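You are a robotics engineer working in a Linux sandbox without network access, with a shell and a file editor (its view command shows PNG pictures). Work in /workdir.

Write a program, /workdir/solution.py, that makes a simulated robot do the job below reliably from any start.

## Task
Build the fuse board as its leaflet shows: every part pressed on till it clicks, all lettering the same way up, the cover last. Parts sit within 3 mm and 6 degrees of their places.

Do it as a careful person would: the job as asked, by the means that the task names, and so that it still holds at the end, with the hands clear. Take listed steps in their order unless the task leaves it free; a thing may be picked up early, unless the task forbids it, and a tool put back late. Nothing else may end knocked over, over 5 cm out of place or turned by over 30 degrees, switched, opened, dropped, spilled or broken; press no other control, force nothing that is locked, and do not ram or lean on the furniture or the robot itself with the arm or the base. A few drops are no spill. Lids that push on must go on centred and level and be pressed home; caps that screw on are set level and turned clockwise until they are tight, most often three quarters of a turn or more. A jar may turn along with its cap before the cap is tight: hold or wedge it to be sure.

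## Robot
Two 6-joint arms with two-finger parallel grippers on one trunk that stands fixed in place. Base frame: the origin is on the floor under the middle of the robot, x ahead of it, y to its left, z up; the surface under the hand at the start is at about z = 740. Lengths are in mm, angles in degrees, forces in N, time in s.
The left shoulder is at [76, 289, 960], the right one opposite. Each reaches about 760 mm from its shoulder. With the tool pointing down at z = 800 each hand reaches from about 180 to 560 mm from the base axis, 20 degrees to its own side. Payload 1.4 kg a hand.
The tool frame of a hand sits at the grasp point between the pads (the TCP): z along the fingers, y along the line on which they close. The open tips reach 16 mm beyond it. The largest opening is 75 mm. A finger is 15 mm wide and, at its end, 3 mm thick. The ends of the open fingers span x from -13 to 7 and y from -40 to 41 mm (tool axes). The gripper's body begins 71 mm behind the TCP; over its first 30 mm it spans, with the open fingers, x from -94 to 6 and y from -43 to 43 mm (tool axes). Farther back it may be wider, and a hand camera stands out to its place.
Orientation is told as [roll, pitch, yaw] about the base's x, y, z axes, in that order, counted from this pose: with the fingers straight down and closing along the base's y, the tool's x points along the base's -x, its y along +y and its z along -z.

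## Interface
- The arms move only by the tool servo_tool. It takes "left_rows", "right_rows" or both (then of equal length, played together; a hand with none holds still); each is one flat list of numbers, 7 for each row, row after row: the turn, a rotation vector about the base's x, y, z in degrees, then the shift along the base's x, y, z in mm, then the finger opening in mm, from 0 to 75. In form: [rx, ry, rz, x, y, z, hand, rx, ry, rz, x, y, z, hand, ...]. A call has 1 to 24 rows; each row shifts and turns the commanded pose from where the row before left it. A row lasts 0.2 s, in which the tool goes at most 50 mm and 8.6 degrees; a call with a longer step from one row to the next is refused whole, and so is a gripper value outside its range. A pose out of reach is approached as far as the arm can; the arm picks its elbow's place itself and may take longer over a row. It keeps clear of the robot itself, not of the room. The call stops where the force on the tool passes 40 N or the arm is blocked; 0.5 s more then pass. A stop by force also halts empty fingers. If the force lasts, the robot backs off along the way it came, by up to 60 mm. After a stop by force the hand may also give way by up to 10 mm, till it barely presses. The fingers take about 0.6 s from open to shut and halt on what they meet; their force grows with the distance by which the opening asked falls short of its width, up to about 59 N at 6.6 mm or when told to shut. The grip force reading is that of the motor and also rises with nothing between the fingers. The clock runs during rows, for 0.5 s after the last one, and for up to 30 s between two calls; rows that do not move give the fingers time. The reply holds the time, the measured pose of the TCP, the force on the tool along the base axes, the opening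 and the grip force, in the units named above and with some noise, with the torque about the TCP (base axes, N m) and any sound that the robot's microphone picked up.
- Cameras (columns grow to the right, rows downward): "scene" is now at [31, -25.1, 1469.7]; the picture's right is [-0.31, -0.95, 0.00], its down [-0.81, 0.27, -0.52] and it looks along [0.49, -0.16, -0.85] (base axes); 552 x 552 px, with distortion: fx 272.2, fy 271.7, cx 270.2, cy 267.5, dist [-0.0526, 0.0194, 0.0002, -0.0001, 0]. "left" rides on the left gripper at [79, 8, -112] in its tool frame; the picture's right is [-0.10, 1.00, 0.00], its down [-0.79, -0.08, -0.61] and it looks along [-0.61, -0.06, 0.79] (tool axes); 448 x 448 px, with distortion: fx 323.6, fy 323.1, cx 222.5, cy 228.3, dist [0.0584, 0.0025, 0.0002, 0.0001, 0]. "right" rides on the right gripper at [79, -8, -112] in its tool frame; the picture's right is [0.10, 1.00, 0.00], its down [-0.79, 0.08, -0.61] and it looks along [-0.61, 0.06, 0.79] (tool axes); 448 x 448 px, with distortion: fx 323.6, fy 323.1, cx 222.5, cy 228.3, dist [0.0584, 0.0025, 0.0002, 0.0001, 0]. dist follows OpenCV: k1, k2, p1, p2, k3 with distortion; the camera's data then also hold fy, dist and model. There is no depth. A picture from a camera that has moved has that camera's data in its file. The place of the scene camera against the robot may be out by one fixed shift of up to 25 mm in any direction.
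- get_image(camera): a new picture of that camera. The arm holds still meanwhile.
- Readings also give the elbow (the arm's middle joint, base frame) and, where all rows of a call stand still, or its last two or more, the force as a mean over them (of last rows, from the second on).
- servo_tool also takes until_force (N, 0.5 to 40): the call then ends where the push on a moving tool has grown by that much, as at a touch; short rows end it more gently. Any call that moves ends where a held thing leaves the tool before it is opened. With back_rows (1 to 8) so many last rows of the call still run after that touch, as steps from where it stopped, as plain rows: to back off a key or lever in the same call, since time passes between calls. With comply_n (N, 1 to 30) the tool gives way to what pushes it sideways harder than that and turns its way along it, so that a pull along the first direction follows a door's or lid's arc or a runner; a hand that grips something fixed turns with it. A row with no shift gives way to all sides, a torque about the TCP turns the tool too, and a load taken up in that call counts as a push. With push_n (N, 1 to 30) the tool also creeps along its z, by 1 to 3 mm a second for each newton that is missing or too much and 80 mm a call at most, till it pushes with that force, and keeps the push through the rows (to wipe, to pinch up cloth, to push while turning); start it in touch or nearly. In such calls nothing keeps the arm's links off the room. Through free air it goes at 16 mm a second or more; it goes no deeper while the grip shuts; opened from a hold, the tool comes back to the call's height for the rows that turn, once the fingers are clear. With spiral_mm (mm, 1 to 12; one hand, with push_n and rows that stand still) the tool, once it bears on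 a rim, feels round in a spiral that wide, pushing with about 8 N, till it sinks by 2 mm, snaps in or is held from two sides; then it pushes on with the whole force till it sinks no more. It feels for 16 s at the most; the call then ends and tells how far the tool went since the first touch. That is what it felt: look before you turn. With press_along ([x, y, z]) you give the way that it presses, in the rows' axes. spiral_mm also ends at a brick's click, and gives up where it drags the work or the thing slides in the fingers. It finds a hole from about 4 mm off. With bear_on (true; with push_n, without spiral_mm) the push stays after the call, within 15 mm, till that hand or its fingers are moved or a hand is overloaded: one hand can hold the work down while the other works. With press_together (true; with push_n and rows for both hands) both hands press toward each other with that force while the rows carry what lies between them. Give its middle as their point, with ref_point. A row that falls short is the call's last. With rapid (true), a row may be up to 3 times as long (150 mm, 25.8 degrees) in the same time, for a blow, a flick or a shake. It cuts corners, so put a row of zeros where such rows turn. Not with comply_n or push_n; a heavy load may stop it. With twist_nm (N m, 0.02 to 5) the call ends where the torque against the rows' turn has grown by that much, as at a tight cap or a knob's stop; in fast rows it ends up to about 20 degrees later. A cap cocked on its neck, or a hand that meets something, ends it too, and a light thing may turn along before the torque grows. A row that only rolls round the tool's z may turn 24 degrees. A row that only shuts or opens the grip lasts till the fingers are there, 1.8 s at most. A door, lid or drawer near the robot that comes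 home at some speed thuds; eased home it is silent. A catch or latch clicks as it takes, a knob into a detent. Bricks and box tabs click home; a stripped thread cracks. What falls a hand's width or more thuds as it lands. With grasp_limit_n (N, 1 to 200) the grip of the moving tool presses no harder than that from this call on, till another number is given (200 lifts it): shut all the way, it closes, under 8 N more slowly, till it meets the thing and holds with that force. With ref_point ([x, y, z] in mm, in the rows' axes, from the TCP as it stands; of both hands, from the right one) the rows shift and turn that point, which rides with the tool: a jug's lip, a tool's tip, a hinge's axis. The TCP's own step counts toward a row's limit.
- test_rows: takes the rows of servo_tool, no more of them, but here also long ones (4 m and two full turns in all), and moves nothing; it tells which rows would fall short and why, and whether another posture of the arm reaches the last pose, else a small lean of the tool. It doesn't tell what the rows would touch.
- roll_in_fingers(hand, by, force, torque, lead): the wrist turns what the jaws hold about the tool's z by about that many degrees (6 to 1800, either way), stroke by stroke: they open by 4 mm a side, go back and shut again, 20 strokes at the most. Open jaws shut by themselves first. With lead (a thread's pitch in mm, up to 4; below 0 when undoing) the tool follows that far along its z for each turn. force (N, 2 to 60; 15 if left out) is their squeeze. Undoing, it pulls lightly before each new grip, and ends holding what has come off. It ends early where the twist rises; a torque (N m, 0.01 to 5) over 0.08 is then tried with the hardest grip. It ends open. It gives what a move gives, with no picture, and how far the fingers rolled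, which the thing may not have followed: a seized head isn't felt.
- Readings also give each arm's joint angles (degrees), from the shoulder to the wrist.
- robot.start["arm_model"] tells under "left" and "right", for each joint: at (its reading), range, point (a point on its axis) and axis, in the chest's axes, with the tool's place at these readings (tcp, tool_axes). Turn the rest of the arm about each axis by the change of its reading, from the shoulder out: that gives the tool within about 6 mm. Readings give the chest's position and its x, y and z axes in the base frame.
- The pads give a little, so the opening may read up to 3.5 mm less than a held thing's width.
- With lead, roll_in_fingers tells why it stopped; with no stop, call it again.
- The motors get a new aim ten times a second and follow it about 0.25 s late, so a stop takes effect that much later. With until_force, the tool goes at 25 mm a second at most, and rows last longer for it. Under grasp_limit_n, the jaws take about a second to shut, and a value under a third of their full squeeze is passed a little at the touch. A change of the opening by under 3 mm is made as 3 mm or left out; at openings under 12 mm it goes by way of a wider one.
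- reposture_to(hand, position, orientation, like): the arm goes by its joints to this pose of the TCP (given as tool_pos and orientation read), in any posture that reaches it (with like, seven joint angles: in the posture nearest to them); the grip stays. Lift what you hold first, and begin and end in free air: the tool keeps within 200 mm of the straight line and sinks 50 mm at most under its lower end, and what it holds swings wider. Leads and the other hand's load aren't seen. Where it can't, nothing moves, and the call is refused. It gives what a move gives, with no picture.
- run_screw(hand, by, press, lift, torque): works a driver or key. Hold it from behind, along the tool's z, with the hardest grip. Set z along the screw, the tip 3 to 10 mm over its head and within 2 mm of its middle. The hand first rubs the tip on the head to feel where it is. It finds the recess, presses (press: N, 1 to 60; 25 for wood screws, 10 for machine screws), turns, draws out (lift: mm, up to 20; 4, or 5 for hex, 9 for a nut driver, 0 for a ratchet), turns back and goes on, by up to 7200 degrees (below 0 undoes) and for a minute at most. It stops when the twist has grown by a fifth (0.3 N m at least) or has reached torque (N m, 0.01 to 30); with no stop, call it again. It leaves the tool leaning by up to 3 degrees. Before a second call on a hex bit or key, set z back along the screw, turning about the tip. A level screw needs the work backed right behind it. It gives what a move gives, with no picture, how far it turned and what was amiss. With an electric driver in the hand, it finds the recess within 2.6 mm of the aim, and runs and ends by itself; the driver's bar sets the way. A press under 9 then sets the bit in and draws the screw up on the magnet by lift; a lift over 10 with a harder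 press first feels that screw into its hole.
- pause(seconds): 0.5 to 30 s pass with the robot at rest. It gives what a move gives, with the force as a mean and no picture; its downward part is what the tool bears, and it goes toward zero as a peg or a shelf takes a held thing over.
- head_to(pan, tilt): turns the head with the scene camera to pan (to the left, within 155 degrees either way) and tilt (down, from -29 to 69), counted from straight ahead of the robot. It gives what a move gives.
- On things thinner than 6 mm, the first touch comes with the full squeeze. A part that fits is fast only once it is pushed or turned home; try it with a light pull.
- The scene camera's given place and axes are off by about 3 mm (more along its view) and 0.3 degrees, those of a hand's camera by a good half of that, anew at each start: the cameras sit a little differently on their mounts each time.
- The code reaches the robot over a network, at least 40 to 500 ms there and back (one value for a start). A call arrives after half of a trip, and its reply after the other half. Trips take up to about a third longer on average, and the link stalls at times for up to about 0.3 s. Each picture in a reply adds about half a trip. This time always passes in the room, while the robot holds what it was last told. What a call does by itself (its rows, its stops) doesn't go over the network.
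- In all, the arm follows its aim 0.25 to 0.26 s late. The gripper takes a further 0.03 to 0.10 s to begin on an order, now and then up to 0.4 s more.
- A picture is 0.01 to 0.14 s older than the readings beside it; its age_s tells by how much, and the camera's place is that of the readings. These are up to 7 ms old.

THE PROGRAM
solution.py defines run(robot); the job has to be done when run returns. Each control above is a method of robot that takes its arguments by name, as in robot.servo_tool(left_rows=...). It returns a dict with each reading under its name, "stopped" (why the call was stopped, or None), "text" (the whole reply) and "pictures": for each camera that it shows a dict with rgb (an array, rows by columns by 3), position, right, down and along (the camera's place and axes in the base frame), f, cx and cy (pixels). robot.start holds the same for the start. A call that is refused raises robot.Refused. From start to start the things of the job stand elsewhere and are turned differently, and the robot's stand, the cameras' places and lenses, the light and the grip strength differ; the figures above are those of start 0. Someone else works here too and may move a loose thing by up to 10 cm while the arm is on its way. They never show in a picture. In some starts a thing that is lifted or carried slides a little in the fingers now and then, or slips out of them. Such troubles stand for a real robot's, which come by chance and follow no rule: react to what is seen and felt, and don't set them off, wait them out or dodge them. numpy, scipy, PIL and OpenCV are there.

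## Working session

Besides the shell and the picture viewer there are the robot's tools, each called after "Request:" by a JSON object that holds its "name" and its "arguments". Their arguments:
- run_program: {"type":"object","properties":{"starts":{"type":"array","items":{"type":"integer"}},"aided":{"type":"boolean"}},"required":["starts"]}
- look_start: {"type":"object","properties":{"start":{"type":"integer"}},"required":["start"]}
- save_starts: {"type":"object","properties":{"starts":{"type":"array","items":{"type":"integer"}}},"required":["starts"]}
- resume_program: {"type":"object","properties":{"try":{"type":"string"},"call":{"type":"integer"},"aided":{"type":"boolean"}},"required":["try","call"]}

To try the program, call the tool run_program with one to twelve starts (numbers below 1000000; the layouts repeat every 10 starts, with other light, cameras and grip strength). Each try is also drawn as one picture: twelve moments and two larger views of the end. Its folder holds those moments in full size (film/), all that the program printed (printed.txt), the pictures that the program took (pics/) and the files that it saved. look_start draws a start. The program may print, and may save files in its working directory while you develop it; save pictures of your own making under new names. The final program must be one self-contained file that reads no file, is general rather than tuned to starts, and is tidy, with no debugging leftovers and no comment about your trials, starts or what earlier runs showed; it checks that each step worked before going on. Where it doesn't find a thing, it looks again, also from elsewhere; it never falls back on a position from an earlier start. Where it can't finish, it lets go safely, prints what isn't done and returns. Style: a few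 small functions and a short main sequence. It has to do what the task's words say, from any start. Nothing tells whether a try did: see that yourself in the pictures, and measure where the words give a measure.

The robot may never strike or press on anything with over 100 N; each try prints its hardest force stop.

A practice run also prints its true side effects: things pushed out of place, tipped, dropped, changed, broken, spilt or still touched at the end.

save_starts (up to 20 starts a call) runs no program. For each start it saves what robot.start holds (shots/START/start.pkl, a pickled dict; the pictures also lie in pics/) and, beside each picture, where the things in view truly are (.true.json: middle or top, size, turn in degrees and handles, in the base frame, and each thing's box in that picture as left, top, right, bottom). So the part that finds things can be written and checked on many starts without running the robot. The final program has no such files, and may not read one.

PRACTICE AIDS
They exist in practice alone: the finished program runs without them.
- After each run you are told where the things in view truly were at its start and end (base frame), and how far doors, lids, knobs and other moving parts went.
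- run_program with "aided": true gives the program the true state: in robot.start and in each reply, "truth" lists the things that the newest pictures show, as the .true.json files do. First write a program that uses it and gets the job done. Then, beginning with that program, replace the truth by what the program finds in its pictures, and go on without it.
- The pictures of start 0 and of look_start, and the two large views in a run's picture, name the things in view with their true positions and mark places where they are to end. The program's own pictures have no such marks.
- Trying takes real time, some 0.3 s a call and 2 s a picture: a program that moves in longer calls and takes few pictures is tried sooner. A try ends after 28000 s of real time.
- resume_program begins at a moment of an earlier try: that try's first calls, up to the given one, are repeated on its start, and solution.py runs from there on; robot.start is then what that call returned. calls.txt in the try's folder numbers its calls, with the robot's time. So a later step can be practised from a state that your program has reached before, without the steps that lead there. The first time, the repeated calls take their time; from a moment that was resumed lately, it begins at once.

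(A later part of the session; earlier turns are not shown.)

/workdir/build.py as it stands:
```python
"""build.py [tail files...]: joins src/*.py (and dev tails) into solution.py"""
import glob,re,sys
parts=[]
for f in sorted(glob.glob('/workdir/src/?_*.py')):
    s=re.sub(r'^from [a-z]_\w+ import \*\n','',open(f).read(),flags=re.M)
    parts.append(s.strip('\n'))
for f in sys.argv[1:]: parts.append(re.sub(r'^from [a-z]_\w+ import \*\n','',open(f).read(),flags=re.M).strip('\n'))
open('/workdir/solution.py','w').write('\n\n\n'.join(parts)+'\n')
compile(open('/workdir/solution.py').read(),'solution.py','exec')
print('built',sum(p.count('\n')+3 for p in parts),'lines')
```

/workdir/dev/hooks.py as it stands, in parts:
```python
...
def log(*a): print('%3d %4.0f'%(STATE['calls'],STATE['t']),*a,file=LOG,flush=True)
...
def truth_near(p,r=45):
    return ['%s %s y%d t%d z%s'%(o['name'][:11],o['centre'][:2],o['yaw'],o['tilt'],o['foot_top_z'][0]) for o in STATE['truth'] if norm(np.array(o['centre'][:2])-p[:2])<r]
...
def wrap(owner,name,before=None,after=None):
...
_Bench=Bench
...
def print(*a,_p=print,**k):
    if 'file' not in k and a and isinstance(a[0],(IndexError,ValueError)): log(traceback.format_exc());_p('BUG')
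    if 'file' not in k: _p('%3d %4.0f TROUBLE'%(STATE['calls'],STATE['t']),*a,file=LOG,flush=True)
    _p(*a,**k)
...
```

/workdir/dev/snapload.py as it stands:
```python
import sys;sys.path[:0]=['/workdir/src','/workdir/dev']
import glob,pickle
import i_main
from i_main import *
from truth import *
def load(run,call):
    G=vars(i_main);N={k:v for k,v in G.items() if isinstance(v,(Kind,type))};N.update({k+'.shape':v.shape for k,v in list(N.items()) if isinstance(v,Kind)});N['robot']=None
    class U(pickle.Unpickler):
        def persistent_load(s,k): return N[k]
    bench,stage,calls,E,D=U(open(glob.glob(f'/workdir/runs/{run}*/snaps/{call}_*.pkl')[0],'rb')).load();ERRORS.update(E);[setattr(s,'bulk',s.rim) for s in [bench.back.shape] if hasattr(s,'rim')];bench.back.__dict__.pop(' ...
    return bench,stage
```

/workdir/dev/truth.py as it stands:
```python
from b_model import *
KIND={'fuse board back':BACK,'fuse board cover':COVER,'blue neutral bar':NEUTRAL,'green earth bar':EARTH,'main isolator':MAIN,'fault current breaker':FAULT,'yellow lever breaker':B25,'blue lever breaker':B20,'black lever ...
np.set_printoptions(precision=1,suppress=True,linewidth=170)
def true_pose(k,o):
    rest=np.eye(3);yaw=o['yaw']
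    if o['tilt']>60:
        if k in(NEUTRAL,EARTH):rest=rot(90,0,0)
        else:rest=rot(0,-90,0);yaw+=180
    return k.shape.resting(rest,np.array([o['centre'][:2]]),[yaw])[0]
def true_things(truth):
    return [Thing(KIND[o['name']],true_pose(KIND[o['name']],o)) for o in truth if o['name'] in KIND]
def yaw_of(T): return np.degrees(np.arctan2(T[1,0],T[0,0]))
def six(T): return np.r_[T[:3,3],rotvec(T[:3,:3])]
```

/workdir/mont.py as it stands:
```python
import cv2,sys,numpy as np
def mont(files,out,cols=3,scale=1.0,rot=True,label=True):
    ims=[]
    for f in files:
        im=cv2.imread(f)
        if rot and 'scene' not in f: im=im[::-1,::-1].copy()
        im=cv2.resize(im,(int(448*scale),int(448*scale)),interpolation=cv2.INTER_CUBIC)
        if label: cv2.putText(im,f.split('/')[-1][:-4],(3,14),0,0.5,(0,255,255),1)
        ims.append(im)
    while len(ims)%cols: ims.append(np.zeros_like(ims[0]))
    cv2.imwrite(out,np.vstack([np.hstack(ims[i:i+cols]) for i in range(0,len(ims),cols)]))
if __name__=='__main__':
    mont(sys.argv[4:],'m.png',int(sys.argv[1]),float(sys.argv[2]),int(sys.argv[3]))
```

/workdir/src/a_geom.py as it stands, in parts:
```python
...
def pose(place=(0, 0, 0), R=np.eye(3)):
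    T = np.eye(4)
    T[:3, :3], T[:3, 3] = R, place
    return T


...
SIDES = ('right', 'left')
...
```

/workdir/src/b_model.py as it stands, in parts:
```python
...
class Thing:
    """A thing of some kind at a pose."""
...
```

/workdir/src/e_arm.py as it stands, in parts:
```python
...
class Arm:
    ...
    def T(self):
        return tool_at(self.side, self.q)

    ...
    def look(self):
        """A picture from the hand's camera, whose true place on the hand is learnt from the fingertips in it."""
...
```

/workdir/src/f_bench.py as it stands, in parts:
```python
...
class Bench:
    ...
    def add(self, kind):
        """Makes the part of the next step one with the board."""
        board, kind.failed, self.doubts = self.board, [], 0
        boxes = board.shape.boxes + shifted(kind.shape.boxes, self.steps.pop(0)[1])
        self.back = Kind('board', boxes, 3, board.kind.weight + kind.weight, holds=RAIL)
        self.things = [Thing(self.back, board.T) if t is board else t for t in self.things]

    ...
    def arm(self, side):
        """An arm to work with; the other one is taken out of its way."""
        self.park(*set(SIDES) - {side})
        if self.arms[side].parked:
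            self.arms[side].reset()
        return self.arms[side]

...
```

View /workdir/m.png

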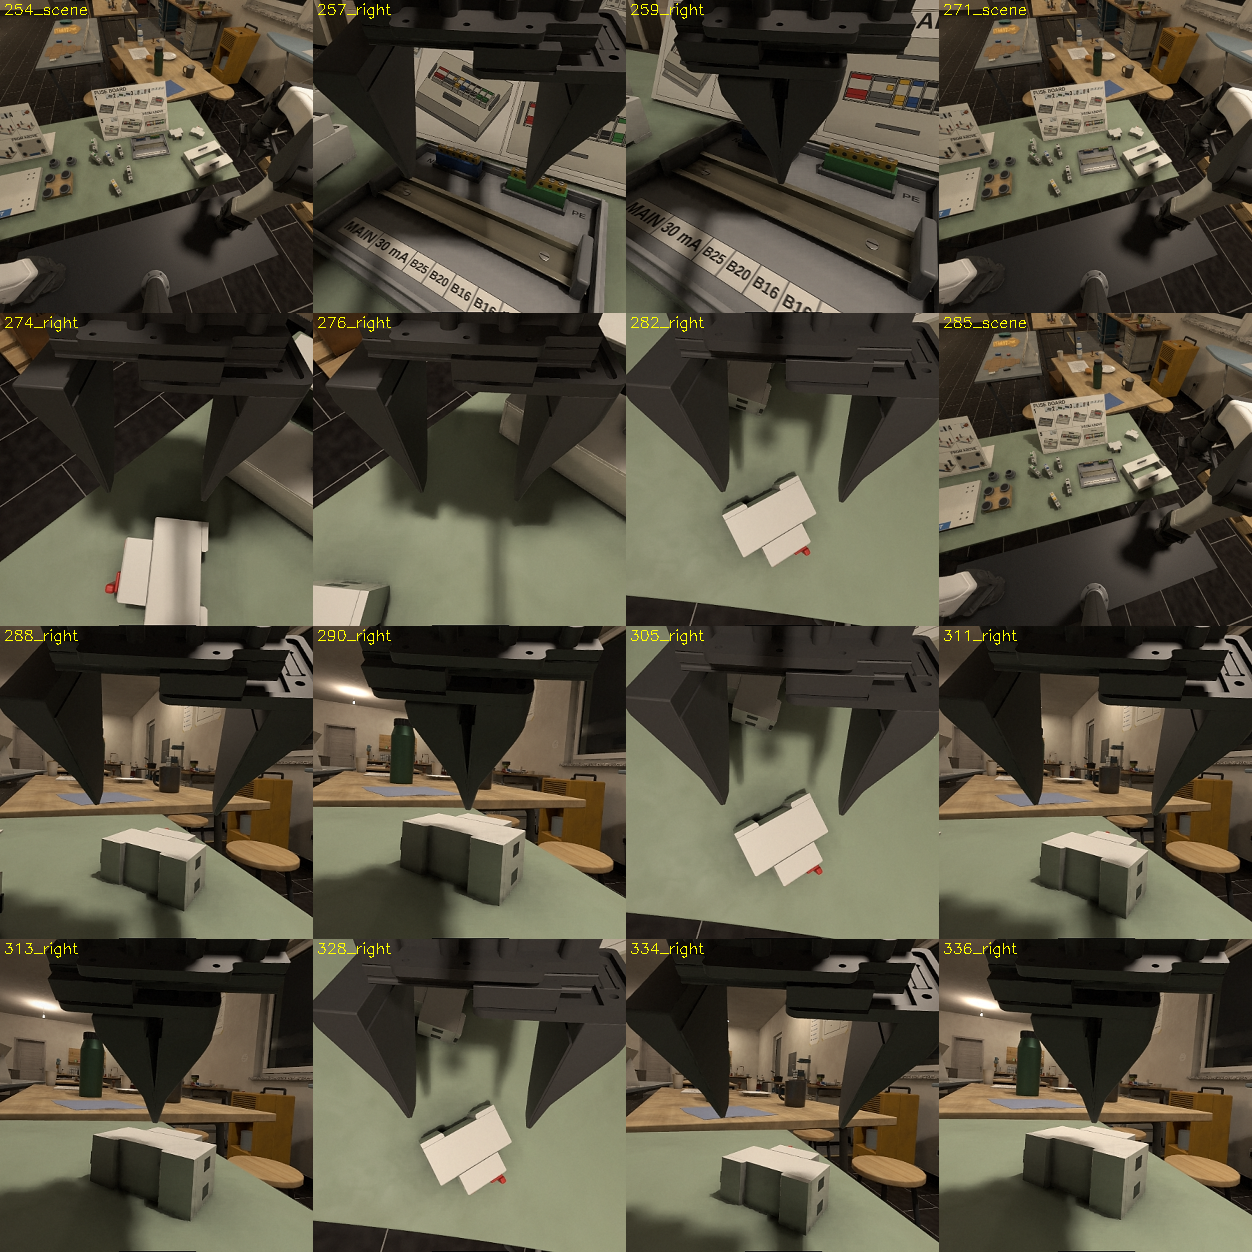

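```bash
cd /workdir; kill %1 2>/dev/null; python3 build.py dev/truth.py dev/hooks.py; cat dev/lg.sh; cat tplan.py | head -120
```

```text
built 1810 lines
#!/bin/bash
# lg.sh run from to [v]
f=$(ls -d /workdir/runs/$1*|head -1)/log.txt
if [ -z "$4" ]; then awk -v a=$2 -v b=$3 '$1>=a && $1<=b' $f | grep -v "follow\|match\|stops so far: .'\]\|expected 0\|calibrated"
else awk -v a=$2 -v b=$3 '$1>=a && $1<=b' $f; fi | awk '!/\*\* moved/ || n[$5 $6]++<3' | sed 's/track lost \(\[[^]]*\]\).*back \(\[[^]]*\] y[-0-9]*\).*/track lost \1 \2/; s/  */ /g' | cut -c1-150 | head -${N:-70}
"""tplan.py first last [kinds]: geometry-only runs on varied layouts"""
import sys;sys.path[:0]=['/workdir/src','/workdir/dev']
import time
from pl import *
def varied(n):
    b=layout(n%10);rng=np.random.default_rng(n)
    if n<10: return b
    if n>=100:
        for t in b.things[::-1]*2:
            if t.kind is LEAFLET: continue
            room=b.ground(t).room;d,a=(50,15) if t.kind is COVER else (35,180) if t.kind is BACK else (45,20) if t.kind in BREAKERS else (70,180)
            for _ in range(300):
                U=nudged(t.T,np.r_[rng.uniform(-d,d,2),0,0,0,rng.uniform(-a,a)],t.middle);m=apply(U,t.shape.mid)
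                if min(norm((m-S)[:2]) for S in SHOULDER.values())<680 and room[cells(apply(U,t.shape.bulk))].min()>14 and room[cells(apply(U,t.shape.points))].min()>14: t.T=U;break
        return b
    for t in b.things[::-1]:
        if t.kind in (LEAFLET,BACK): continue
        room=b.ground(t).room;d,a=(25,10) if t.kind is COVER else (20,25) if t.kind in BREAKERS else (30,180)
        for _ in range(200):
            U=nudged(t.T,np.r_[rng.uniform(-d,d,2),0,0,0,rng.uniform(-a,a)],t.middle)
            if room[cells(apply(U,t.shape.corners))].min()>14 and room[cells(apply(U,t.shape.points))].min()>14: t.T=U;break
    return b
def check(b,m):
    g=m.grasp;U=backed(m.thing.T@g.T,75)
    try:
        route(m.side,PARK[m.side],U,hand_points(g.opening),b.ground())
        if not m.final and g.opening: route(m.side,lifted(m.side,m.thing.T@g.T,30)[-1],raised(m.goal@g.T,25),np.vstack([hand_points(0),apply(inv(g.T),m.thing.shape.bulk)]),b.ground(m.thing))
        if m.final:
            kind=m.thing.kind;way=way_in(kind);gr=b.ground(m.thing);seat=inv(b.board.T)@m.goal;tool=lambda c:b.board.T@off_seat(kind,seat,c)@g.T
            above=way[0,:6].copy();above[2]=max(above[2]+10,8-gr.clearance(apply(m.goal,kind.shape.bulk),16))
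            route(m.side,lifted(m.side,m.thing.T@g.T,30)[-1],tool(above),np.vstack([hand_points(0),apply(inv(g.T),kind.shape.bulk)]),gr)
            W=min(leeway(m.side,np.array([tool(c[:6]) for c in [above,*way]])));b.worst=min(getattr(b,'worst',99),W)
            if W<0: raise Trouble('way')
        return True
    except Trouble as e: m.thing.kind.failed.append((m.side,g))
def simulate(n,stop=99,verbose=False):
    b=varied(n);out=[];total=0;unh=[]
    for k in (*SMALL,COVER,BACK): k.failed=[]
    while b.steps and len(STEPS)-len(b.steps)<stop:
        kind,seat=b.steps[0];line='';ok=False
        for i in range(12):
            try: m=next_move(b,kind,seat)
            except Trouble as e: line+=' NONE';break
            g=m.grasp;t=m.thing;lean=lambda T:np.degrees(np.arccos(-(T@g.T)[2,2].clip(-1,1)))
            good=check(b,m);total+=1
            if t is b.board: unh.append('%d:%.0f>%.0f'%(len(STEPS)-len(b.steps),unhandy(t.T),unhandy(m.goal)))
            line+=' [%s%s %s%+.0f c%.0f%s]'%('' if t.kind is kind else t.kind.name[:5]+' ',m.side[0],getattr(g,'axis','DRAG'),getattr(g,'angle',norm(m.goal[:3,3]-t.T[:3,3])),m.cost,'' if good else ' NOROUTE')
            if good:
                t.T=m.goal
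                if m.final: ok=True;break
        ts=[t] if ok else [t for t in b.things if t.kind is kind]
        if not ok or i>4 or verbose or 'NOROUTE' in line: out.append('   %s %s %s%s'%(kind.name[:8],ts[0].spot.round(),'' if ok else 'FAIL',line[:230]))
        b.things.remove(ts[0]);b.add(kind)
    return '%d: %d moves %s unh %.0f worst %.0f\n'%(n,total,' '.join(unh),unhandy(b.board.T),b.worst)+''.join(o+'\n' for o in out)
if __name__=='__main__':
    from multiprocessing import Pool
    ns=range(int(sys.argv[1]),int(sys.argv[2])) if ',' not in sys.argv[1] else [int(a) for a in sys.argv[1].split(',') if a]
    with Pool(2) as p:
        R=p.starmap(simulate,[(n,int(sys.argv[3]) if len(sys.argv)>3 else 99,len(sys.argv)>4) for n in ns],1)
    print(''.join(R),'moves',[int(r.split()[1]) for r in R],'fails',sum('FAIL' in r for r in R),'of',len(R))
```

Request:
{"name": "run_program", "arguments": {"starts": [306,307], "aided": true}}

```text
start 306: the program ran to its end; ended at 1378 s after 667 calls; force stops 0; side effects: none; picture: runs/054_start306/film.png
truly, at the start (base frame, mm): fuse board back middle [512.0, -153.0, 752.0], turned -94.0 degrees; blue neutral bar middle [313.0, -216.0, 746.0], turned -146.0 degrees; green earth bar middle [348.0, -103.0, 746.0], turned -32.0 degrees; main isolator middle [597.0, -469.0, 758.0], turned -47.0 degrees; fault current breaker middle [609.0, -326.0, 758.0], turned -178.0 degrees; yellow lever breaker middle [355.0, 86.0, 778.0], turned -70.0 degrees; blue lever breaker middle [539.0, 102.0, 778.0], turned -70.0 degrees; black lever breaker middle [572.0, 36.0, 778.0], turned -81.0 degrees; black lever breaker middle [411.0, 9.0, 778.0], turned -91.0 degrees; green lever breaker middle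 [654.0, 179.0, 778.0], turned -89.0 degrees; green lever breaker middle [557.0, 176.0, 778.0], turned -53.0 degrees; fuse board cover middle [391.0, -425.0, 771.0], turned -81.0 degrees; screw foot middle [405.0, 410.0, 766.0], turned -90.0 degrees; screw foot middle [485.0, 410.0, 766.0], turned -90.0 degrees; screw foot middle [405.0, 330.0, 766.0], turned -90.0 degrees; thick pine block middle [445.0, 370.0, 753.0], turned -90.0 degrees
truly, at the end (base frame, mm): fuse board back middle [511.0, -158.0, 752.0], turned -81.0 degrees; main isolator middle [499.0, -87.0, 783.0], turned -80.0 degrees; fault current breaker middle [505.0, -122.0, 783.0], turned -81.0 degrees; yellow lever breaker middle [509.0, -149.0, 783.0], turned -81.0 degrees; blue lever breaker middle [512.0, -167.0, 783.0], turned -82.0 degrees; black lever breaker middle [518.0, -202.0, 783.0], turned -82.0 degrees; black lever breaker middle [515.0, -184.0, 783.0], turned -82.0 degrees; green lever breaker middle [523.0, -238.0, 783.0], turned -81.0 degrees; green lever breaker middle [521.0, -220.0, 783.0], turned -82.0 degrees; fuse board cover middle [511.0, -158.0, 784.0], turned -81.0 degrees; screw foot middle [405.0, 410.0, 766.0], turned -90.0 degrees; screw foot middle [405.0, 330.0, 766.0], turned -90.0 degrees; thick pine block middle [445.0, 370.0, 753.0], turned -90.0 degrees; screw foot middle [485.0, 410.0, 766.0], turned -90.0 degrees; screw foot middle [485.0, 330.0, 766.0], turned -90.0 degrees; cabinet floor panel middle [464.0, 650.0, 749.0], turned -90.0 degrees
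The fuse board is built.
calls 667 t 1378.3 cpu 160

start 307: the program ran to its end; ended at 1608 s after 722 calls; force stops 0; side effects: none; picture: runs/054_start307/film.png
truly, at the start (base frame, mm): fuse board back middle [494.0, -150.0, 752.0], turned 1.0 degrees; blue neutral bar middle [333.0, -211.0, 746.0], turned -89.0 degrees; green earth bar middle [321.0, -3.0, 746.0], turned -167.0 degrees; main isolator middle [585.0, -462.0, 758.0], turned 102.0 degrees; fault current breaker middle [569.0, -316.0, 758.0], turned 20.0 degrees; yellow lever breaker middle [456.0, -19.0, 778.0], turned -83.0 degrees; blue lever breaker middle [558.0, 104.0, 778.0], turned -113.0 degrees; black lever breaker middle [591.0, -12.0, 778.0], turned -107.0 degrees; black lever breaker middle [418.0, 74.0, 778.0], turned -66.0 degrees; green lever breaker middle [719.0, 132.0, 778.0], turned -63.0 degrees; green lever breaker middle [517.0, 46.0, 778.0], turned -101.0 degrees; fuse board cover middle [370.0, -415.0, 771.0], turned 82.0 degrees; screw foot middle [405.0, 330.0, 766.0], turned -90.0 degrees; screw foot middle [485.0, 330.0, 766.0], turned -90.0 degrees; thick pine block middle [445.0, 370.0, 753.0], turned -90.0 degrees; screw foot middle [405.0, 410.0, 766.0], turned -90.0 degrees
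truly, at the end (base frame, mm): fuse board back middle [473.0, -171.0, 752.0], turned -76.0 degrees; main isolator middle [455.0, -101.0, 783.0], turned -74.0 degrees; fault current breaker middle [464.0, -136.0, 783.0], turned -75.0 degrees; yellow lever breaker middle [471.0, -162.0, 783.0], turned -75.0 degrees; blue lever breaker middle [475.0, -179.0, 783.0], turned -76.0 degrees; black lever breaker middle [484.0, -214.0, 783.0], turned -77.0 degrees; black lever breaker middle [480.0, -197.0, 783.0], turned -76.0 degrees; green lever breaker middle [493.0, -249.0, 783.0], turned -77.0 degrees; green lever breaker middle [489.0, -232.0, 783.0], turned -77.0 degrees; fuse board cover middle [473.0, -171.0, 784.0], turned -75.0 degrees; screw foot middle [405.0, 410.0, 766.0], turned -90.0 degrees; screw foot middle [405.0, 330.0, 766.0], turned -90.0 degrees; thick pine block middle [445.0, 370.0, 753.0], turned -90.0 degrees; screw foot middle [485.0, 410.0, 766.0], turned -90.0 degrees; screw foot middle [485.0, 330.0, 766.0], turned -90.0 degrees; cabinet floor panel middle [464.0, 650.0, 749.0], turned -90.0 degrees
the left arm stopped in row 8 (left hand): the held thing left the tool; the commanded pose is now the measured one
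the left arm stopped in row 7 (left hand): the held thing left the tool; the commanded pose is now the measured one
The fuse board is built.
calls 722 t 1607.5 cpu 145
```

```bash
cd /workdir; python3 - <<'EOF'
import cv2,glob,numpy as np
fs=sorted(glob.glob('runs/053_start306/pics/*_scene.png'),key=lambda f:int(f.split('/')[-1][:3]))
fs=[f for f in fs if int(f.split('/')[-1][:3])>=254][:20]
ims=[]
for f in fs:
    im=cv2.imread(f)[190:350,290:450];im=cv2.resize(im,None,fx=1.6,fy=1.6,interpolation=cv2.INTER_CUBIC)
    cv2.putText(im,f.split('/')[-1][:-4],(3,14),0,0.5,(0,255,255),1);ims.append(im)
cv2.imwrite('m.png',np.vstack([np.hstack(ims[i:i+5]) for i in range(0,20,5)]))
EOF
sed -n '268,300p' runs/053_start306/calls.txt | tr '\n' ';'; cat runs/053_start306/pics/290_right.json | head -c 900
```

```text
268 599.5 s servo_tool;269 600.7 s head_to;270 600.9 s get_image;271 607.1 s reposture_to;272 611.6 s servo_tool;273 611.8 s get_image;274 615.9 s servo_tool;275 616.1 s get_image;276 618.7 s servo_tool;277 622.8 s servo_tool;278 624.1 s servo_tool;279 625.2 s servo_tool;280 627.1 s servo_tool;281 628.4 s servo_tool;282 629.7 s servo_tool;283 631.6 s servo_tool;284 635.9 s servo_tool;285 637.1 s head_to;286 637.3 s get_image;287 638.7 s reposture_to;288 644.6 s servo_tool;289 644.8 s get_image;290 652.1 s servo_tool;291 653.2 s head_to;292 653.4 s get_image;293 659.3 s reposture_to;294 663.8 s servo_tool;295 664.0 s get_image;296 667.9 s servo_tool;297 668.1 s get_image;298 670.8 s servo_tool;299 674.9 s servo_tool;300 676.2 s servo_tool;{"position": [521.8, -427.2, 816.7], "right": [0.2377, 0.9625, -0.1302], "down": [0.1014, 0.1087, 0.9889], "along": [0.9661, -0.2483, -0.0718], "f": 323.6, "cx": 222.5, "cy": 228.3, "fy": 323.1, "dist": [0.0584, 0.0025, 0.0002, 0.0001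, 0], "model": "radial", "age_s": 0.028}
```

View /workdir/m.png

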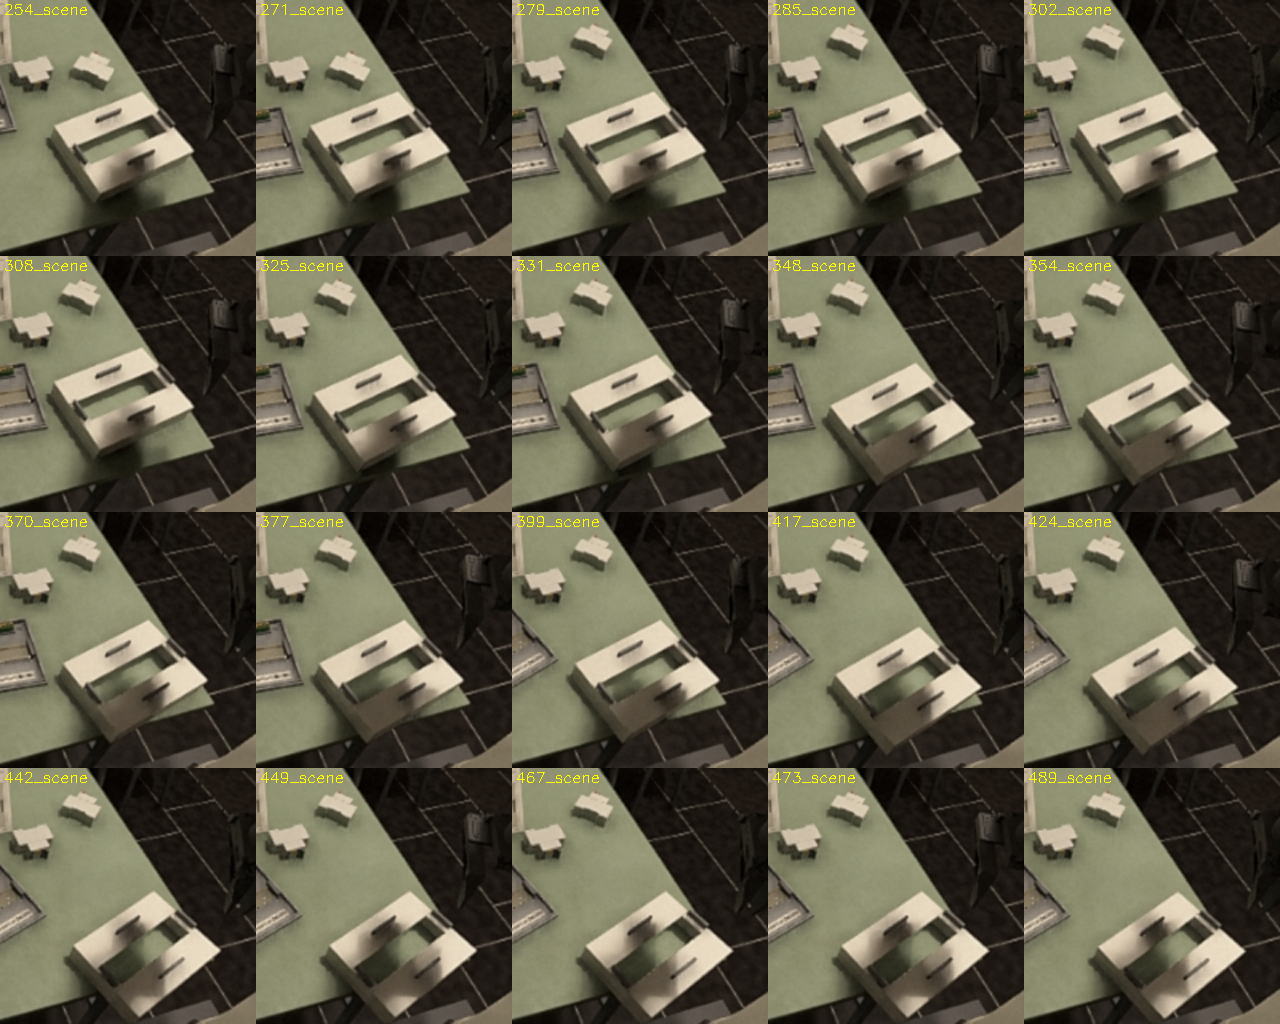

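```bash
cd /workdir; P=runs/053_start307/pics; ls $P | grep png | sort -n | tail -75 | tr '\n' ' '; grep -n "reposture" runs/053_start307/calls.txt | tail -22 | cut -d: -f2| tr '\n' ';'; cat dev/x5.py | head -40; cat dev/pl.py
```

```text
611_right.png 621_scene.png 624_right.png 626_right.png 628_right.png 630_right.png 634_right.png 637_right.png 647_scene.png 651_right.png 653_right.png 657_right.png 661_right.png 664_right.png 667_right.png 677_scene.png 680_left.png 682_left.png 686_left.png 689_left.png 699_scene.png 703_right.png 705_right.png 716_scene.png 719_left.png 722_scene.png 726_right.png 728_right.png 732_right.png 735_right.png 738_right.png 741_right.png 753_scene.png 756_left.png 758_left.png 760_left.png 770_scene.png 773_left.png 775_left.png 777_left.png 779_left.png 781_left.png 785_left.png 788_left.png 798_scene.png 802_right.png 804_right.png 808_right.png 812_right.png 815_right.png 818_right.png 826_scene.png 830_right.png 832_right.png 836_right.png 839_right.png 842_right.png 844_right.png 848_right.png 850_right.png 854_right.png 856_right.png 860_right.png 862_right.png 867_right.png 878_scene.png 881_right.png 883_right.png 887_right.png 890_right.png 893_right.png 895_right.png 901_scene.png 904_right.png 906_right.png 360 846.8 s reposture_to;390 908.7 s reposture_to;412 954.9 s reposture_to;433 1001.5 s reposture_to;463 1066.3 s reposture_to;493 1129.0 s reposture_to;515 1176.5 s reposture_to;548 1252.8 s reposture_to;576 1314.1 s reposture_to;602 1367.1 s reposture_to;632 1441.3 s reposture_to;654 1494.5 s reposture_to;663 1514.7 s reposture_to;671 1530.8 s reposture_to;677 1551.2 s reposture_to;708 1622.1 s reposture_to;717 1639.2 s reposture_to;725 1659.4 s reposture_to;753 1716.0 s reposture_to;781 1780.0 s reposture_to;832 1887.1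 s reposture_to;855 1938.0 s reposture_to;X=dict(rng=None,dragged=set(),drops=None)
_next_move=next_move
def next_move(bench,kind,seat):
    if X['rng'] is None:
        X['rng']=np.random.default_rng(int(abs(sum(bench.robot.start['left_tool_pos']))*10));a=int(X['rng'].integers(1,6));X['drops']={a,a+2,a+4}
    if kind in (EARTH,MAIN,FAULT) and kind not in X['dragged']:
        X['dragged'].add(kind);part=[t for t in bench.things if t.kind is kind]
        m=part and plan_drag(part[0],bench.ground(part[0]))
        if m and np.isfinite(m.cost): return m
    return _next_move(bench,kind,seat)
_drag=drag
def drag(bench,move):
    T0=move.thing.T;a=truth_near(move.thing.spot,25);_drag(bench,move);bench.arms[move.side].look();log('DRAGGED',move.thing.kind.name,(move.goal-T0)[:2,3],a,truth_near(move.thing.spot,130))
_insert=insert
def insert(bench,arm,goal):
    n=len(STEPS)-len(bench.steps)
    if X['drops'] and n in X['drops']:
        X['drops'].remove(n);fit,ground=Fit(bench,arm,goal),bench.ground();above=fit.way[0,:6].copy()
        above[2]=max(above[2]+10,8-ground.clearance(apply(goal,arm.held[0].shape.bulk),16))
        path=route(arm.side,arm.T,fit.tool(above),np.vstack([hand_points(0),apply(arm.held[1],arm.held[0].shape.bulk)]),ground)
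        inside=[k for k,q in enumerate(path) if (abs(apply(inv(bench.board.T)@tool_at(arm.side,q)@arm.held[1],arm.held[0].shape.mid)[:2])<(120,90)).all()]
        arm.follow(path[:X['rng'].choice(inside)+1]);arm.grip(75);arm.grip(0);raise Trouble('DROPPED on purpose')
    _insert(bench,arm,goal)
from snapload import *
import cv2
def show(b,name='/workdir/m.png',marks=()):
    g=b.ground();im=np.zeros(MAP_SIZE+(3,),np.uint8);im[b.floor==BARE]=(90,140,90);im[b.floor==CLUTTER]=(0,0,200)
    th=Ground(b.things).tops[0]>TABLE;im[th]=(220,220,220);im=cv2.resize(im[70:280,70:350],None,fx=4,fy=4,interpolation=0)[::-1,::-1].copy()
    P=lambda p:(int(im.shape[1]-((p[1]-MAP_START[1])/CELL-70)*4),int(im.shape[0]-((p[0]-MAP_START[0])/CELL-70)*4))
    for t in b.things: cv2.putText(im,t.kind.name[:7],P(t.spot),0,.4,(255,0,0),1)
    for m in marks: cv2.circle(im,P(m),2,(0,255,255),-1)
    return im
def last(run): return max(int(f.split('/')[-1].split('_')[0]) for f in glob.glob(f'/workdir/runs/{run}/snaps/*'))
def calls_of(run): return sorted(int(f.split('/')[-1].split('_')[0]) for f in glob.glob(f'/workdir/runs/{run}/snaps/*'))
def layout(s):
    """bench of layout s as first surveyed, with all things at their true start poses"""
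    run='038_start3%d'%s;b,_=load(run,calls_of(run)[1]);R=pickle.load(open(f'/workdir/runs/{run}/rec.pkl','rb'))
    seen=[]
    for r in R[:14]:
        for o in r['truth']:
            if o['name'] in KIND and KIND[o['name']] is not LEAFLET:
                same=[p for p in seen if p['name']==o['name']]
                if len(same)<(2 if o['name'][:7] in('black l','green l') else 1) and all(norm(np.subtract(p['centre'],o['centre']))>20 for p in same): seen.append(o)
    b.things=[t for t in b.things if t.kind is LEAFLET]+true_things(seen);b.back=BACK;b.steps=list(STEPS)
    for k in ERRORS: ERRORS[k]=NO_ERROR
    return b
```

```bash
cd /workdir; P=runs/053_start307/pics; python3 mont.py 4 0.7 1 $P/818_right.png $P/836_right.png $P/839_right.png $P/842_right.png $P/844_right.png $P/848_right.png $P/850_right.png $P/854_right.png $P/856_right.png $P/860_right.png $P/862_right.png $P/867_right.png $P/890_right.png $P/893_right.png $P/895_right.png $P/906_right.png; ls $P | grep png | sort -n | head -90 | tail -62| tr '\n' ' '
```

```text
113_right.png 123_scene.png 127_left.png 130_left.png 132_left.png 134_left.png 136_left.png 141_left.png 144_left.png 154_scene.png 158_right.png 160_right.png 165_right.png 167_right.png 177_scene.png 181_right.png 183_right.png 195_scene.png 198_left.png 201_scene.png 206_right.png 208_right.png 210_right.png 212_right.png 214_right.png 219_right.png 221_right.png 231_scene.png 235_left.png 237_left.png 249_scene.png 252_left.png 255_scene.png 258_left.png 260_left.png 264_left.png 266_left.png 277_scene.png 280_left.png 282_left.png 284_left.png 288_left.png 292_left.png 302_scene.png 306_right.png 308_right.png 312_right.png 315_right.png 319_right.png 322_right.png 329_scene.png 333_left.png 335_left.png 339_left.png 342_left.png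 352_scene.png 356_right.png 358_right.png 362_right.png 364_right.png 367_right.png 370_right.png 
```

View /workdir/m.png

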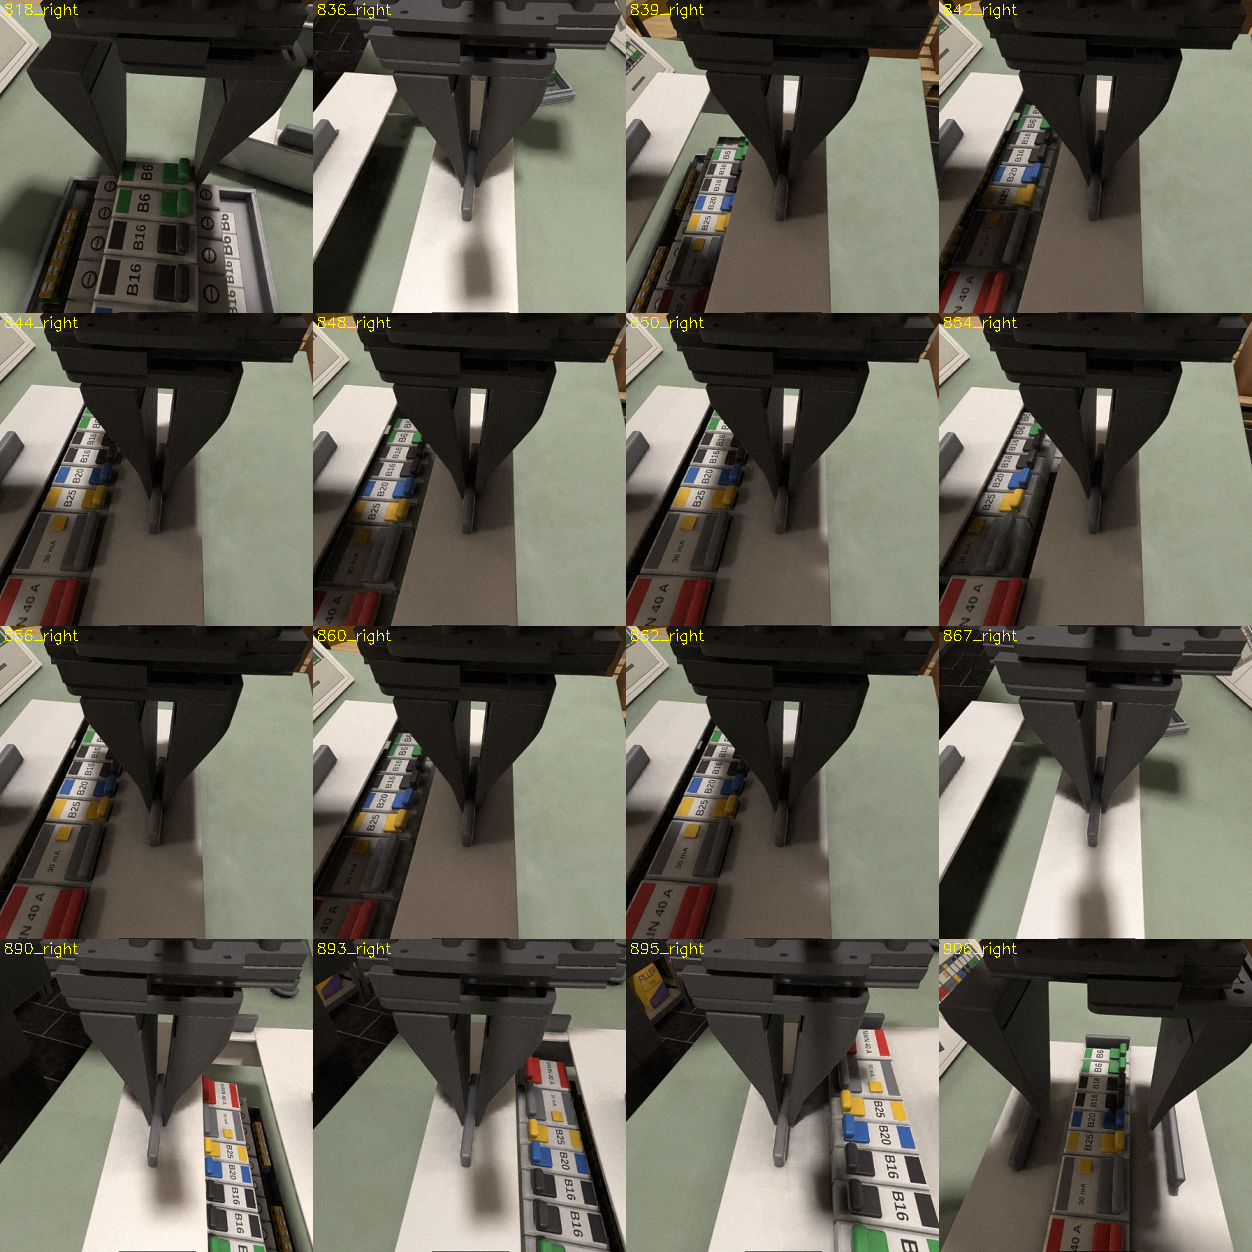

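```bash
cd /workdir; cat > dev/callmap.py <<'EOF'
import sys,glob
r=glob.glob('/workdir/runs/'+sys.argv[1]+'*')[0]
calls=[l.split()[0] for l in open(r+'/calls.txt') if 'get_image' in l]
pics=sorted((f.split('/')[-1][:-4] for f in glob.glob(r+'/pics/*.png') if not f.split('/')[-1].startswith('000')),key=lambda s:int(s.split('_')[0]))
print(len(calls),len(pics),' '.join(f'{p}={c}' for p,c in zip(pics,calls) if int(sys.argv[2])<=int(p.split('_')[0])<=int(sys.argv[3])))
EOF
python3 dev/callmap.py 053_start307 815 906; python3 dev/callmap.py 053_start306 254 330; cat dev/truth.py | head -30; cat dev/sim1.txt | tail -60
```

```text
218 218 815_right=769 818_right=772 826_scene=780 830_right=784 832_right=786 836_right=790 839_right=793 842_right=796 844_right=798 848_right=802 850_right=804 854_right=808 856_right=810 860_right=814 862_right=816 867_right=821 878_scene=831 881_right=834 883_right=836 887_right=840 890_right=843 893_right=846 895_right=848 901_scene=854 904_right=857 906_right=859
125 125 254_scene=218 257_right=221 259_right=223 271_scene=234 274_right=237 276_right=239 279_scene=242 282_right=245 285_scene=248 288_right=251 290_right=253 302_scene=264 305_right=267 308_scene=270 311_right=273 313_right=275 325_scene=286 328_right=289
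from b_model import *
KIND={'fuse board back':BACK,'fuse board cover':COVER,'blue neutral bar':NEUTRAL,'green earth bar':EARTH,'main isolator':MAIN,'fault current breaker':FAULT,'yellow lever breaker':B25,'blue lever breaker':B20,'black lever breaker':B16,'green lever breaker':B6,'fuse board leaflet':LEAFLET}
np.set_printoptions(precision=1,suppress=True,linewidth=170)
def true_pose(k,o):
    rest=np.eye(3);yaw=o['yaw']
    if o['tilt']>60:
        if k in(NEUTRAL,EARTH):rest=rot(90,0,0)
        else:rest=rot(0,-90,0);yaw+=180
    return k.shape.resting(rest,np.array([o['centre'][:2]]),[yaw])[0]
def true_things(truth):
    return [Thing(KIND[o['name']],true_pose(KIND[o['name']],o)) for o in truth if o['name'] in KIND]
def yaw_of(T): return np.degrees(np.arctan2(T[1,0],T[0,0]))
def six(T): return np.r_[T[:3,3],rotvec(T[:3,:3])]
103: 24 moves  unh 1 worst 17
104: 23 moves 0:24>4 unh 4 worst 11
105: 26 moves 0:61>1 unh 1 worst 11
106: 24 moves 1:9>1 unh 1 worst 11
107: 24 moves 0:68>1 unh 1 worst 11
108: 24 moves 0:39>0 unh 0 worst 18
109: 43 moves 0:65>50 8:50>48 8:48>43 8:43>39 8:39>40 8:40>38 8:38>39 8:39>38 8:38>39 8:39>38 8:38>39 8:39>38 9:38>39 9:39>38 9:38>39 9:39>38 9:38>39 9:39>38 9:38>39 9:39>38 9:38>39 9:39>38 9:38>39 9:39>38 unh 38 worst 7
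   green br [500. 227.] FAIL [l y+0 c86] [board r DRAG+35 c112] [board r DRAG+90 c110] [board r DRAG+35 c108] [board r DRAG+20 c108] [board r DRAG+35 c107] [board r DRAG+20 c108] [board r DRAG+20 c107] [board r DRAG+20 c108] [board r DRAG+20 c107] [board r D
   green br [357.  39.] FAIL [board r DRAG+20 c108] [board r DRAG+20 c107] [board r DRAG+20 c108] [board r DRAG+20 c107] [board r DRAG+20 c108] [board r DRAG+20 c107] [board r DRAG+20 c108] [board r DRAG+20 c107] [board r DRAG+20 c108] [board r DRAG+20 c107]
110: 23 moves 1:8>0 unh 0 worst 18
111: 25 moves 0:34>1 unh 1 worst 10
112: 23 moves 2:8>0 unh 0 worst 11
113: 21 moves  unh 1 worst 19
114: 23 moves 0:16>4 unh 4 worst 6
115: 25 moves  unh 4 worst 7
116: 23 moves 0:54>4 unh 4 worst 12
117: 24 moves 0:65>3 unh 3 worst 6
118: 22 moves 0:49>0 unh 0 worst 14
119: 26 moves 0:12>0 unh 0 worst 18
120: 26 moves 0:15>5 1:5>0 unh 0 worst 11
121: 24 moves 0:16>0 unh 0 worst 17
122: 26 moves 8:9>5 unh 5 worst 3
123: 25 moves 0:47>1 unh 1 worst 8
124: 25 moves  unh 11 worst 10
125: 23 moves 0:66>2 unh 2 worst 6
126: 26 moves 0:25>5 unh 5 worst 5
127: 23 moves 0:17>0 unh 0 worst 15
128: 22 moves  unh 3 worst 20
129: 23 moves 0:28>4 unh 4 worst 9
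130: 24 moves 0:19>0 unh 0 worst 14
131: 25 moves 0:48>1 unh 1 worst 12
132: 26 moves 1:8>2 unh 2 worst 11
133: 25 moves 0:13>1 unh 1 worst 8
134: 23 moves 0:22>2 unh 2 worst 6
135: 25 moves 0:8>1 unh 1 worst 12
136: 23 moves 0:14>3 unh 3 worst 11
137: 25 moves  unh 1 worst 8
138: 23 moves 0:44>0 unh 0 worst 16
139: 23 moves 0:18>4 unh 4 worst 9
140: 25 moves 0:34>1 unh 1 worst 12
141: 25 moves 0:11>0 unh 0 worst 10
142: 25 moves 0:15>1 unh 1 worst 10
143: 25 moves 0:10>1 unh 1 worst 10
144: 21 moves 3:35>12 unh 12 worst 6
145: 24 moves  unh 2 worst 11
146: 24 moves 0:37>1 unh 1 worst 14
147: 24 moves 0:47>1 unh 1 worst 17
148: 23 moves  unh 0 worst 15
149: 26 moves 0:72>61 0:61>11 6:11>5 unh 5 worst 4
150: 25 moves 0:21>3 unh 3 worst 13
151: 25 moves 0:26>0 unh 0 worst 19
152: 24 moves  unh 2 worst 5
153: 22 moves 0:25>0 unh 0 worst 11
154: 23 moves  unh 8 worst 7
155: 23 moves 0:6>1 unh 1 worst 10
156: 21 moves  unh 4 worst 4
157: 27 moves 1:56>50 1:50>2 unh 2 worst 5
158: 22 moves  unh 3 worst 9
159: 25 moves 0:15>3 unh 3 worst 5
 moves [25, 26, 26, 24, 23, 26, 24, 24, 24, 43, 23, 25, 23, 21, 23, 25, 23, 24, 22, 26, 26, 24, 26, 25, 25, 23, 26, 23, 22, 23, 24, 25, 26, 25, 23, 25, 23, 25, 23, 23, 25, 25, 25, 25, 21, 24, 24, 24, 23, 26, 25, 25, 24, 22, 23, 23, 21, 27, 22, 25] fails 1 of 60
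```

```bash
cd /workdir; cat > dev/fresh.py <<'EOF'
# resume of a clean try: dev/fresh.txt holds "time steps_done max_works"
def unsnap(robot):
    t,n,works=min((list(map(float,l.split())) for l in open('/workdir/dev/fresh.txt')),key=lambda r:abs(r[0]-robot.start['time']))
    robot.start=dict(robot.start);robot.start['pictures']=dict(robot.start['pictures'])
    for side in SIDES:
        r=robot.servo_tool(**{side+'_rows':[0,0,0,0,0,0,75]*6})
    robot.start.update({k:v for k,v in r.items() if k!='pictures'})
    for side in SIDES: robot.start['pictures'][side]=robot.get_image(camera=side)['pictures'][side]
    b=_Bench(robot)
    for _ in range(int(n)):
        b.things=[Thing(b.back,pose())];b.add(b.steps[0][0])
    b.things=[];b.arms['right'].clicks=int(n);STATE['works']=works
    return b
def count_work(b):
    STATE['works']=STATE.get('works',999)-1
    if STATE['works']<0: raise SystemExit
wrap(G,'work',count_work)
_drag=drag
def drag(bench,move):
    T0=move.thing.T;a=truth_near(move.thing.spot,25);_drag(bench,move);bench.arms[move.side].look();log('DRAGGED',move.thing.kind.name,(move.goal-T0)[:2,3],a,truth_near(move.thing.spot,130))
def peek(arm,o):
    arm.robot.get_image(camera='scene');arm.robot.get_image(camera=arm.side);log('  peek',STATE['pic'],arm.T[:3,3],truth_near(arm.T[:3,3],300))
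wrap(G,'let_go',peek)
EOF
grep -n "^248 \|^242 " runs/053_start306/calls.txt; grep -n "^780 " runs/053_start307/calls.txt
echo "$(grep '^242 ' runs/053_start306/calls.txt | cut -d' ' -f2) 2 3
$(grep '^780 ' runs/053_start307/calls.txt | cut -d' ' -f2) 10 3" > dev/fresh.txt; cat dev/fresh.txt; python3 build.py dev/truth.py dev/hooks.py dev/fresh.py
```

```text
242:242 532.5 s get_image
248:248 548.6 s get_image
780:780 1777.5 s get_image
532.5 2 3
1777.5 10 3
built 1835 lines
```

Request:
{"name": "resume_program", "arguments": {"try": "053_start306", "call": 242, "aided": true}}

```text
start 306: the program ran to its end; ended at 780 s after 116 calls; force stops 0; side effects: none; picture: runs/055_start306/film.png
truly, at the start (base frame, mm): fuse board back middle [512.0, -153.0, 752.0], turned -94.0 degrees; blue neutral bar middle [313.0, -216.0, 746.0], turned -146.0 degrees; green earth bar middle [348.0, -103.0, 746.0], turned -32.0 degrees; main isolator middle [597.0, -469.0, 758.0], turned -47.0 degrees; fault current breaker middle [609.0, -326.0, 758.0], turned -178.0 degrees; yellow lever breaker middle [355.0, 86.0, 778.0], turned -70.0 degrees; blue lever breaker middle [539.0, 102.0, 778.0], turned -70.0 degrees; black lever breaker middle [572.0, 36.0, 778.0], turned -81.0 degrees; black lever breaker middle [411.0, 9.0, 778.0], turned -91.0 degrees; green lever breaker middle [654.0, 179.0, 778.0], turned -89.0 degrees; green lever breaker middle [557.0, 176.0, 778.0], turned -53.0 degrees; fuse board cover middle [391.0, -425.0, 771.0], turned -81.0 degrees; screw foot middle [405.0, 410.0, 766.0], turned -90.0 degrees; screw foot middle [485.0, 410.0, 766.0], turned -90.0 degrees; screw foot middle [405.0, 330.0, 766.0], turned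 -90.0 degrees; thick pine block middle [445.0, 370.0, 753.0], turned -90.0 degrees
truly, at the end (base frame, mm): fuse board back middle [472.0, -165.0, 752.0], turned -65.0 degrees; blue neutral bar middle [507.0, -99.0, 757.0], turned 115.0 degrees; green earth bar middle [545.0, -180.0, 757.0], turned -65.0 degrees; fault current breaker middle [609.0, -326.0, 758.0], turned -178.0 degrees; yellow lever breaker middle [355.0, 86.0, 778.0], turned -70.0 degrees; blue lever breaker middle [539.0, 102.0, 778.0], turned -70.0 degrees; black lever breaker middle [572.0, 36.0, 778.0], turned -81.0 degrees; black lever breaker middle [411.0, 9.0, 778.0], turned -91.0 degrees; green lever breaker middle [654.0, 179.0, 778.0], turned -89.0 degrees; green lever breaker middle [557.0, 176.0, 778.0], turned -53.0 degrees; fuse board cover middle [345.0, -423.0, 771.0], turned -76.0 degrees; screw foot middle [405.0, 410.0, 766.0], turned -90.0 degrees; screw foot middle [405.0, 330.0, 766.0], turned -90.0 degrees; fuse board leaflet middle [777.0, -89.0, 873.0], turned -92.0 degrees; thick pine block middle [445.0, 370.0, 753.0], turned -90.0 degrees; screw foot middle [485.0, 410.0, 766.0], turned -90.0 degrees
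calls 116 t 779.4 cpu 36
```

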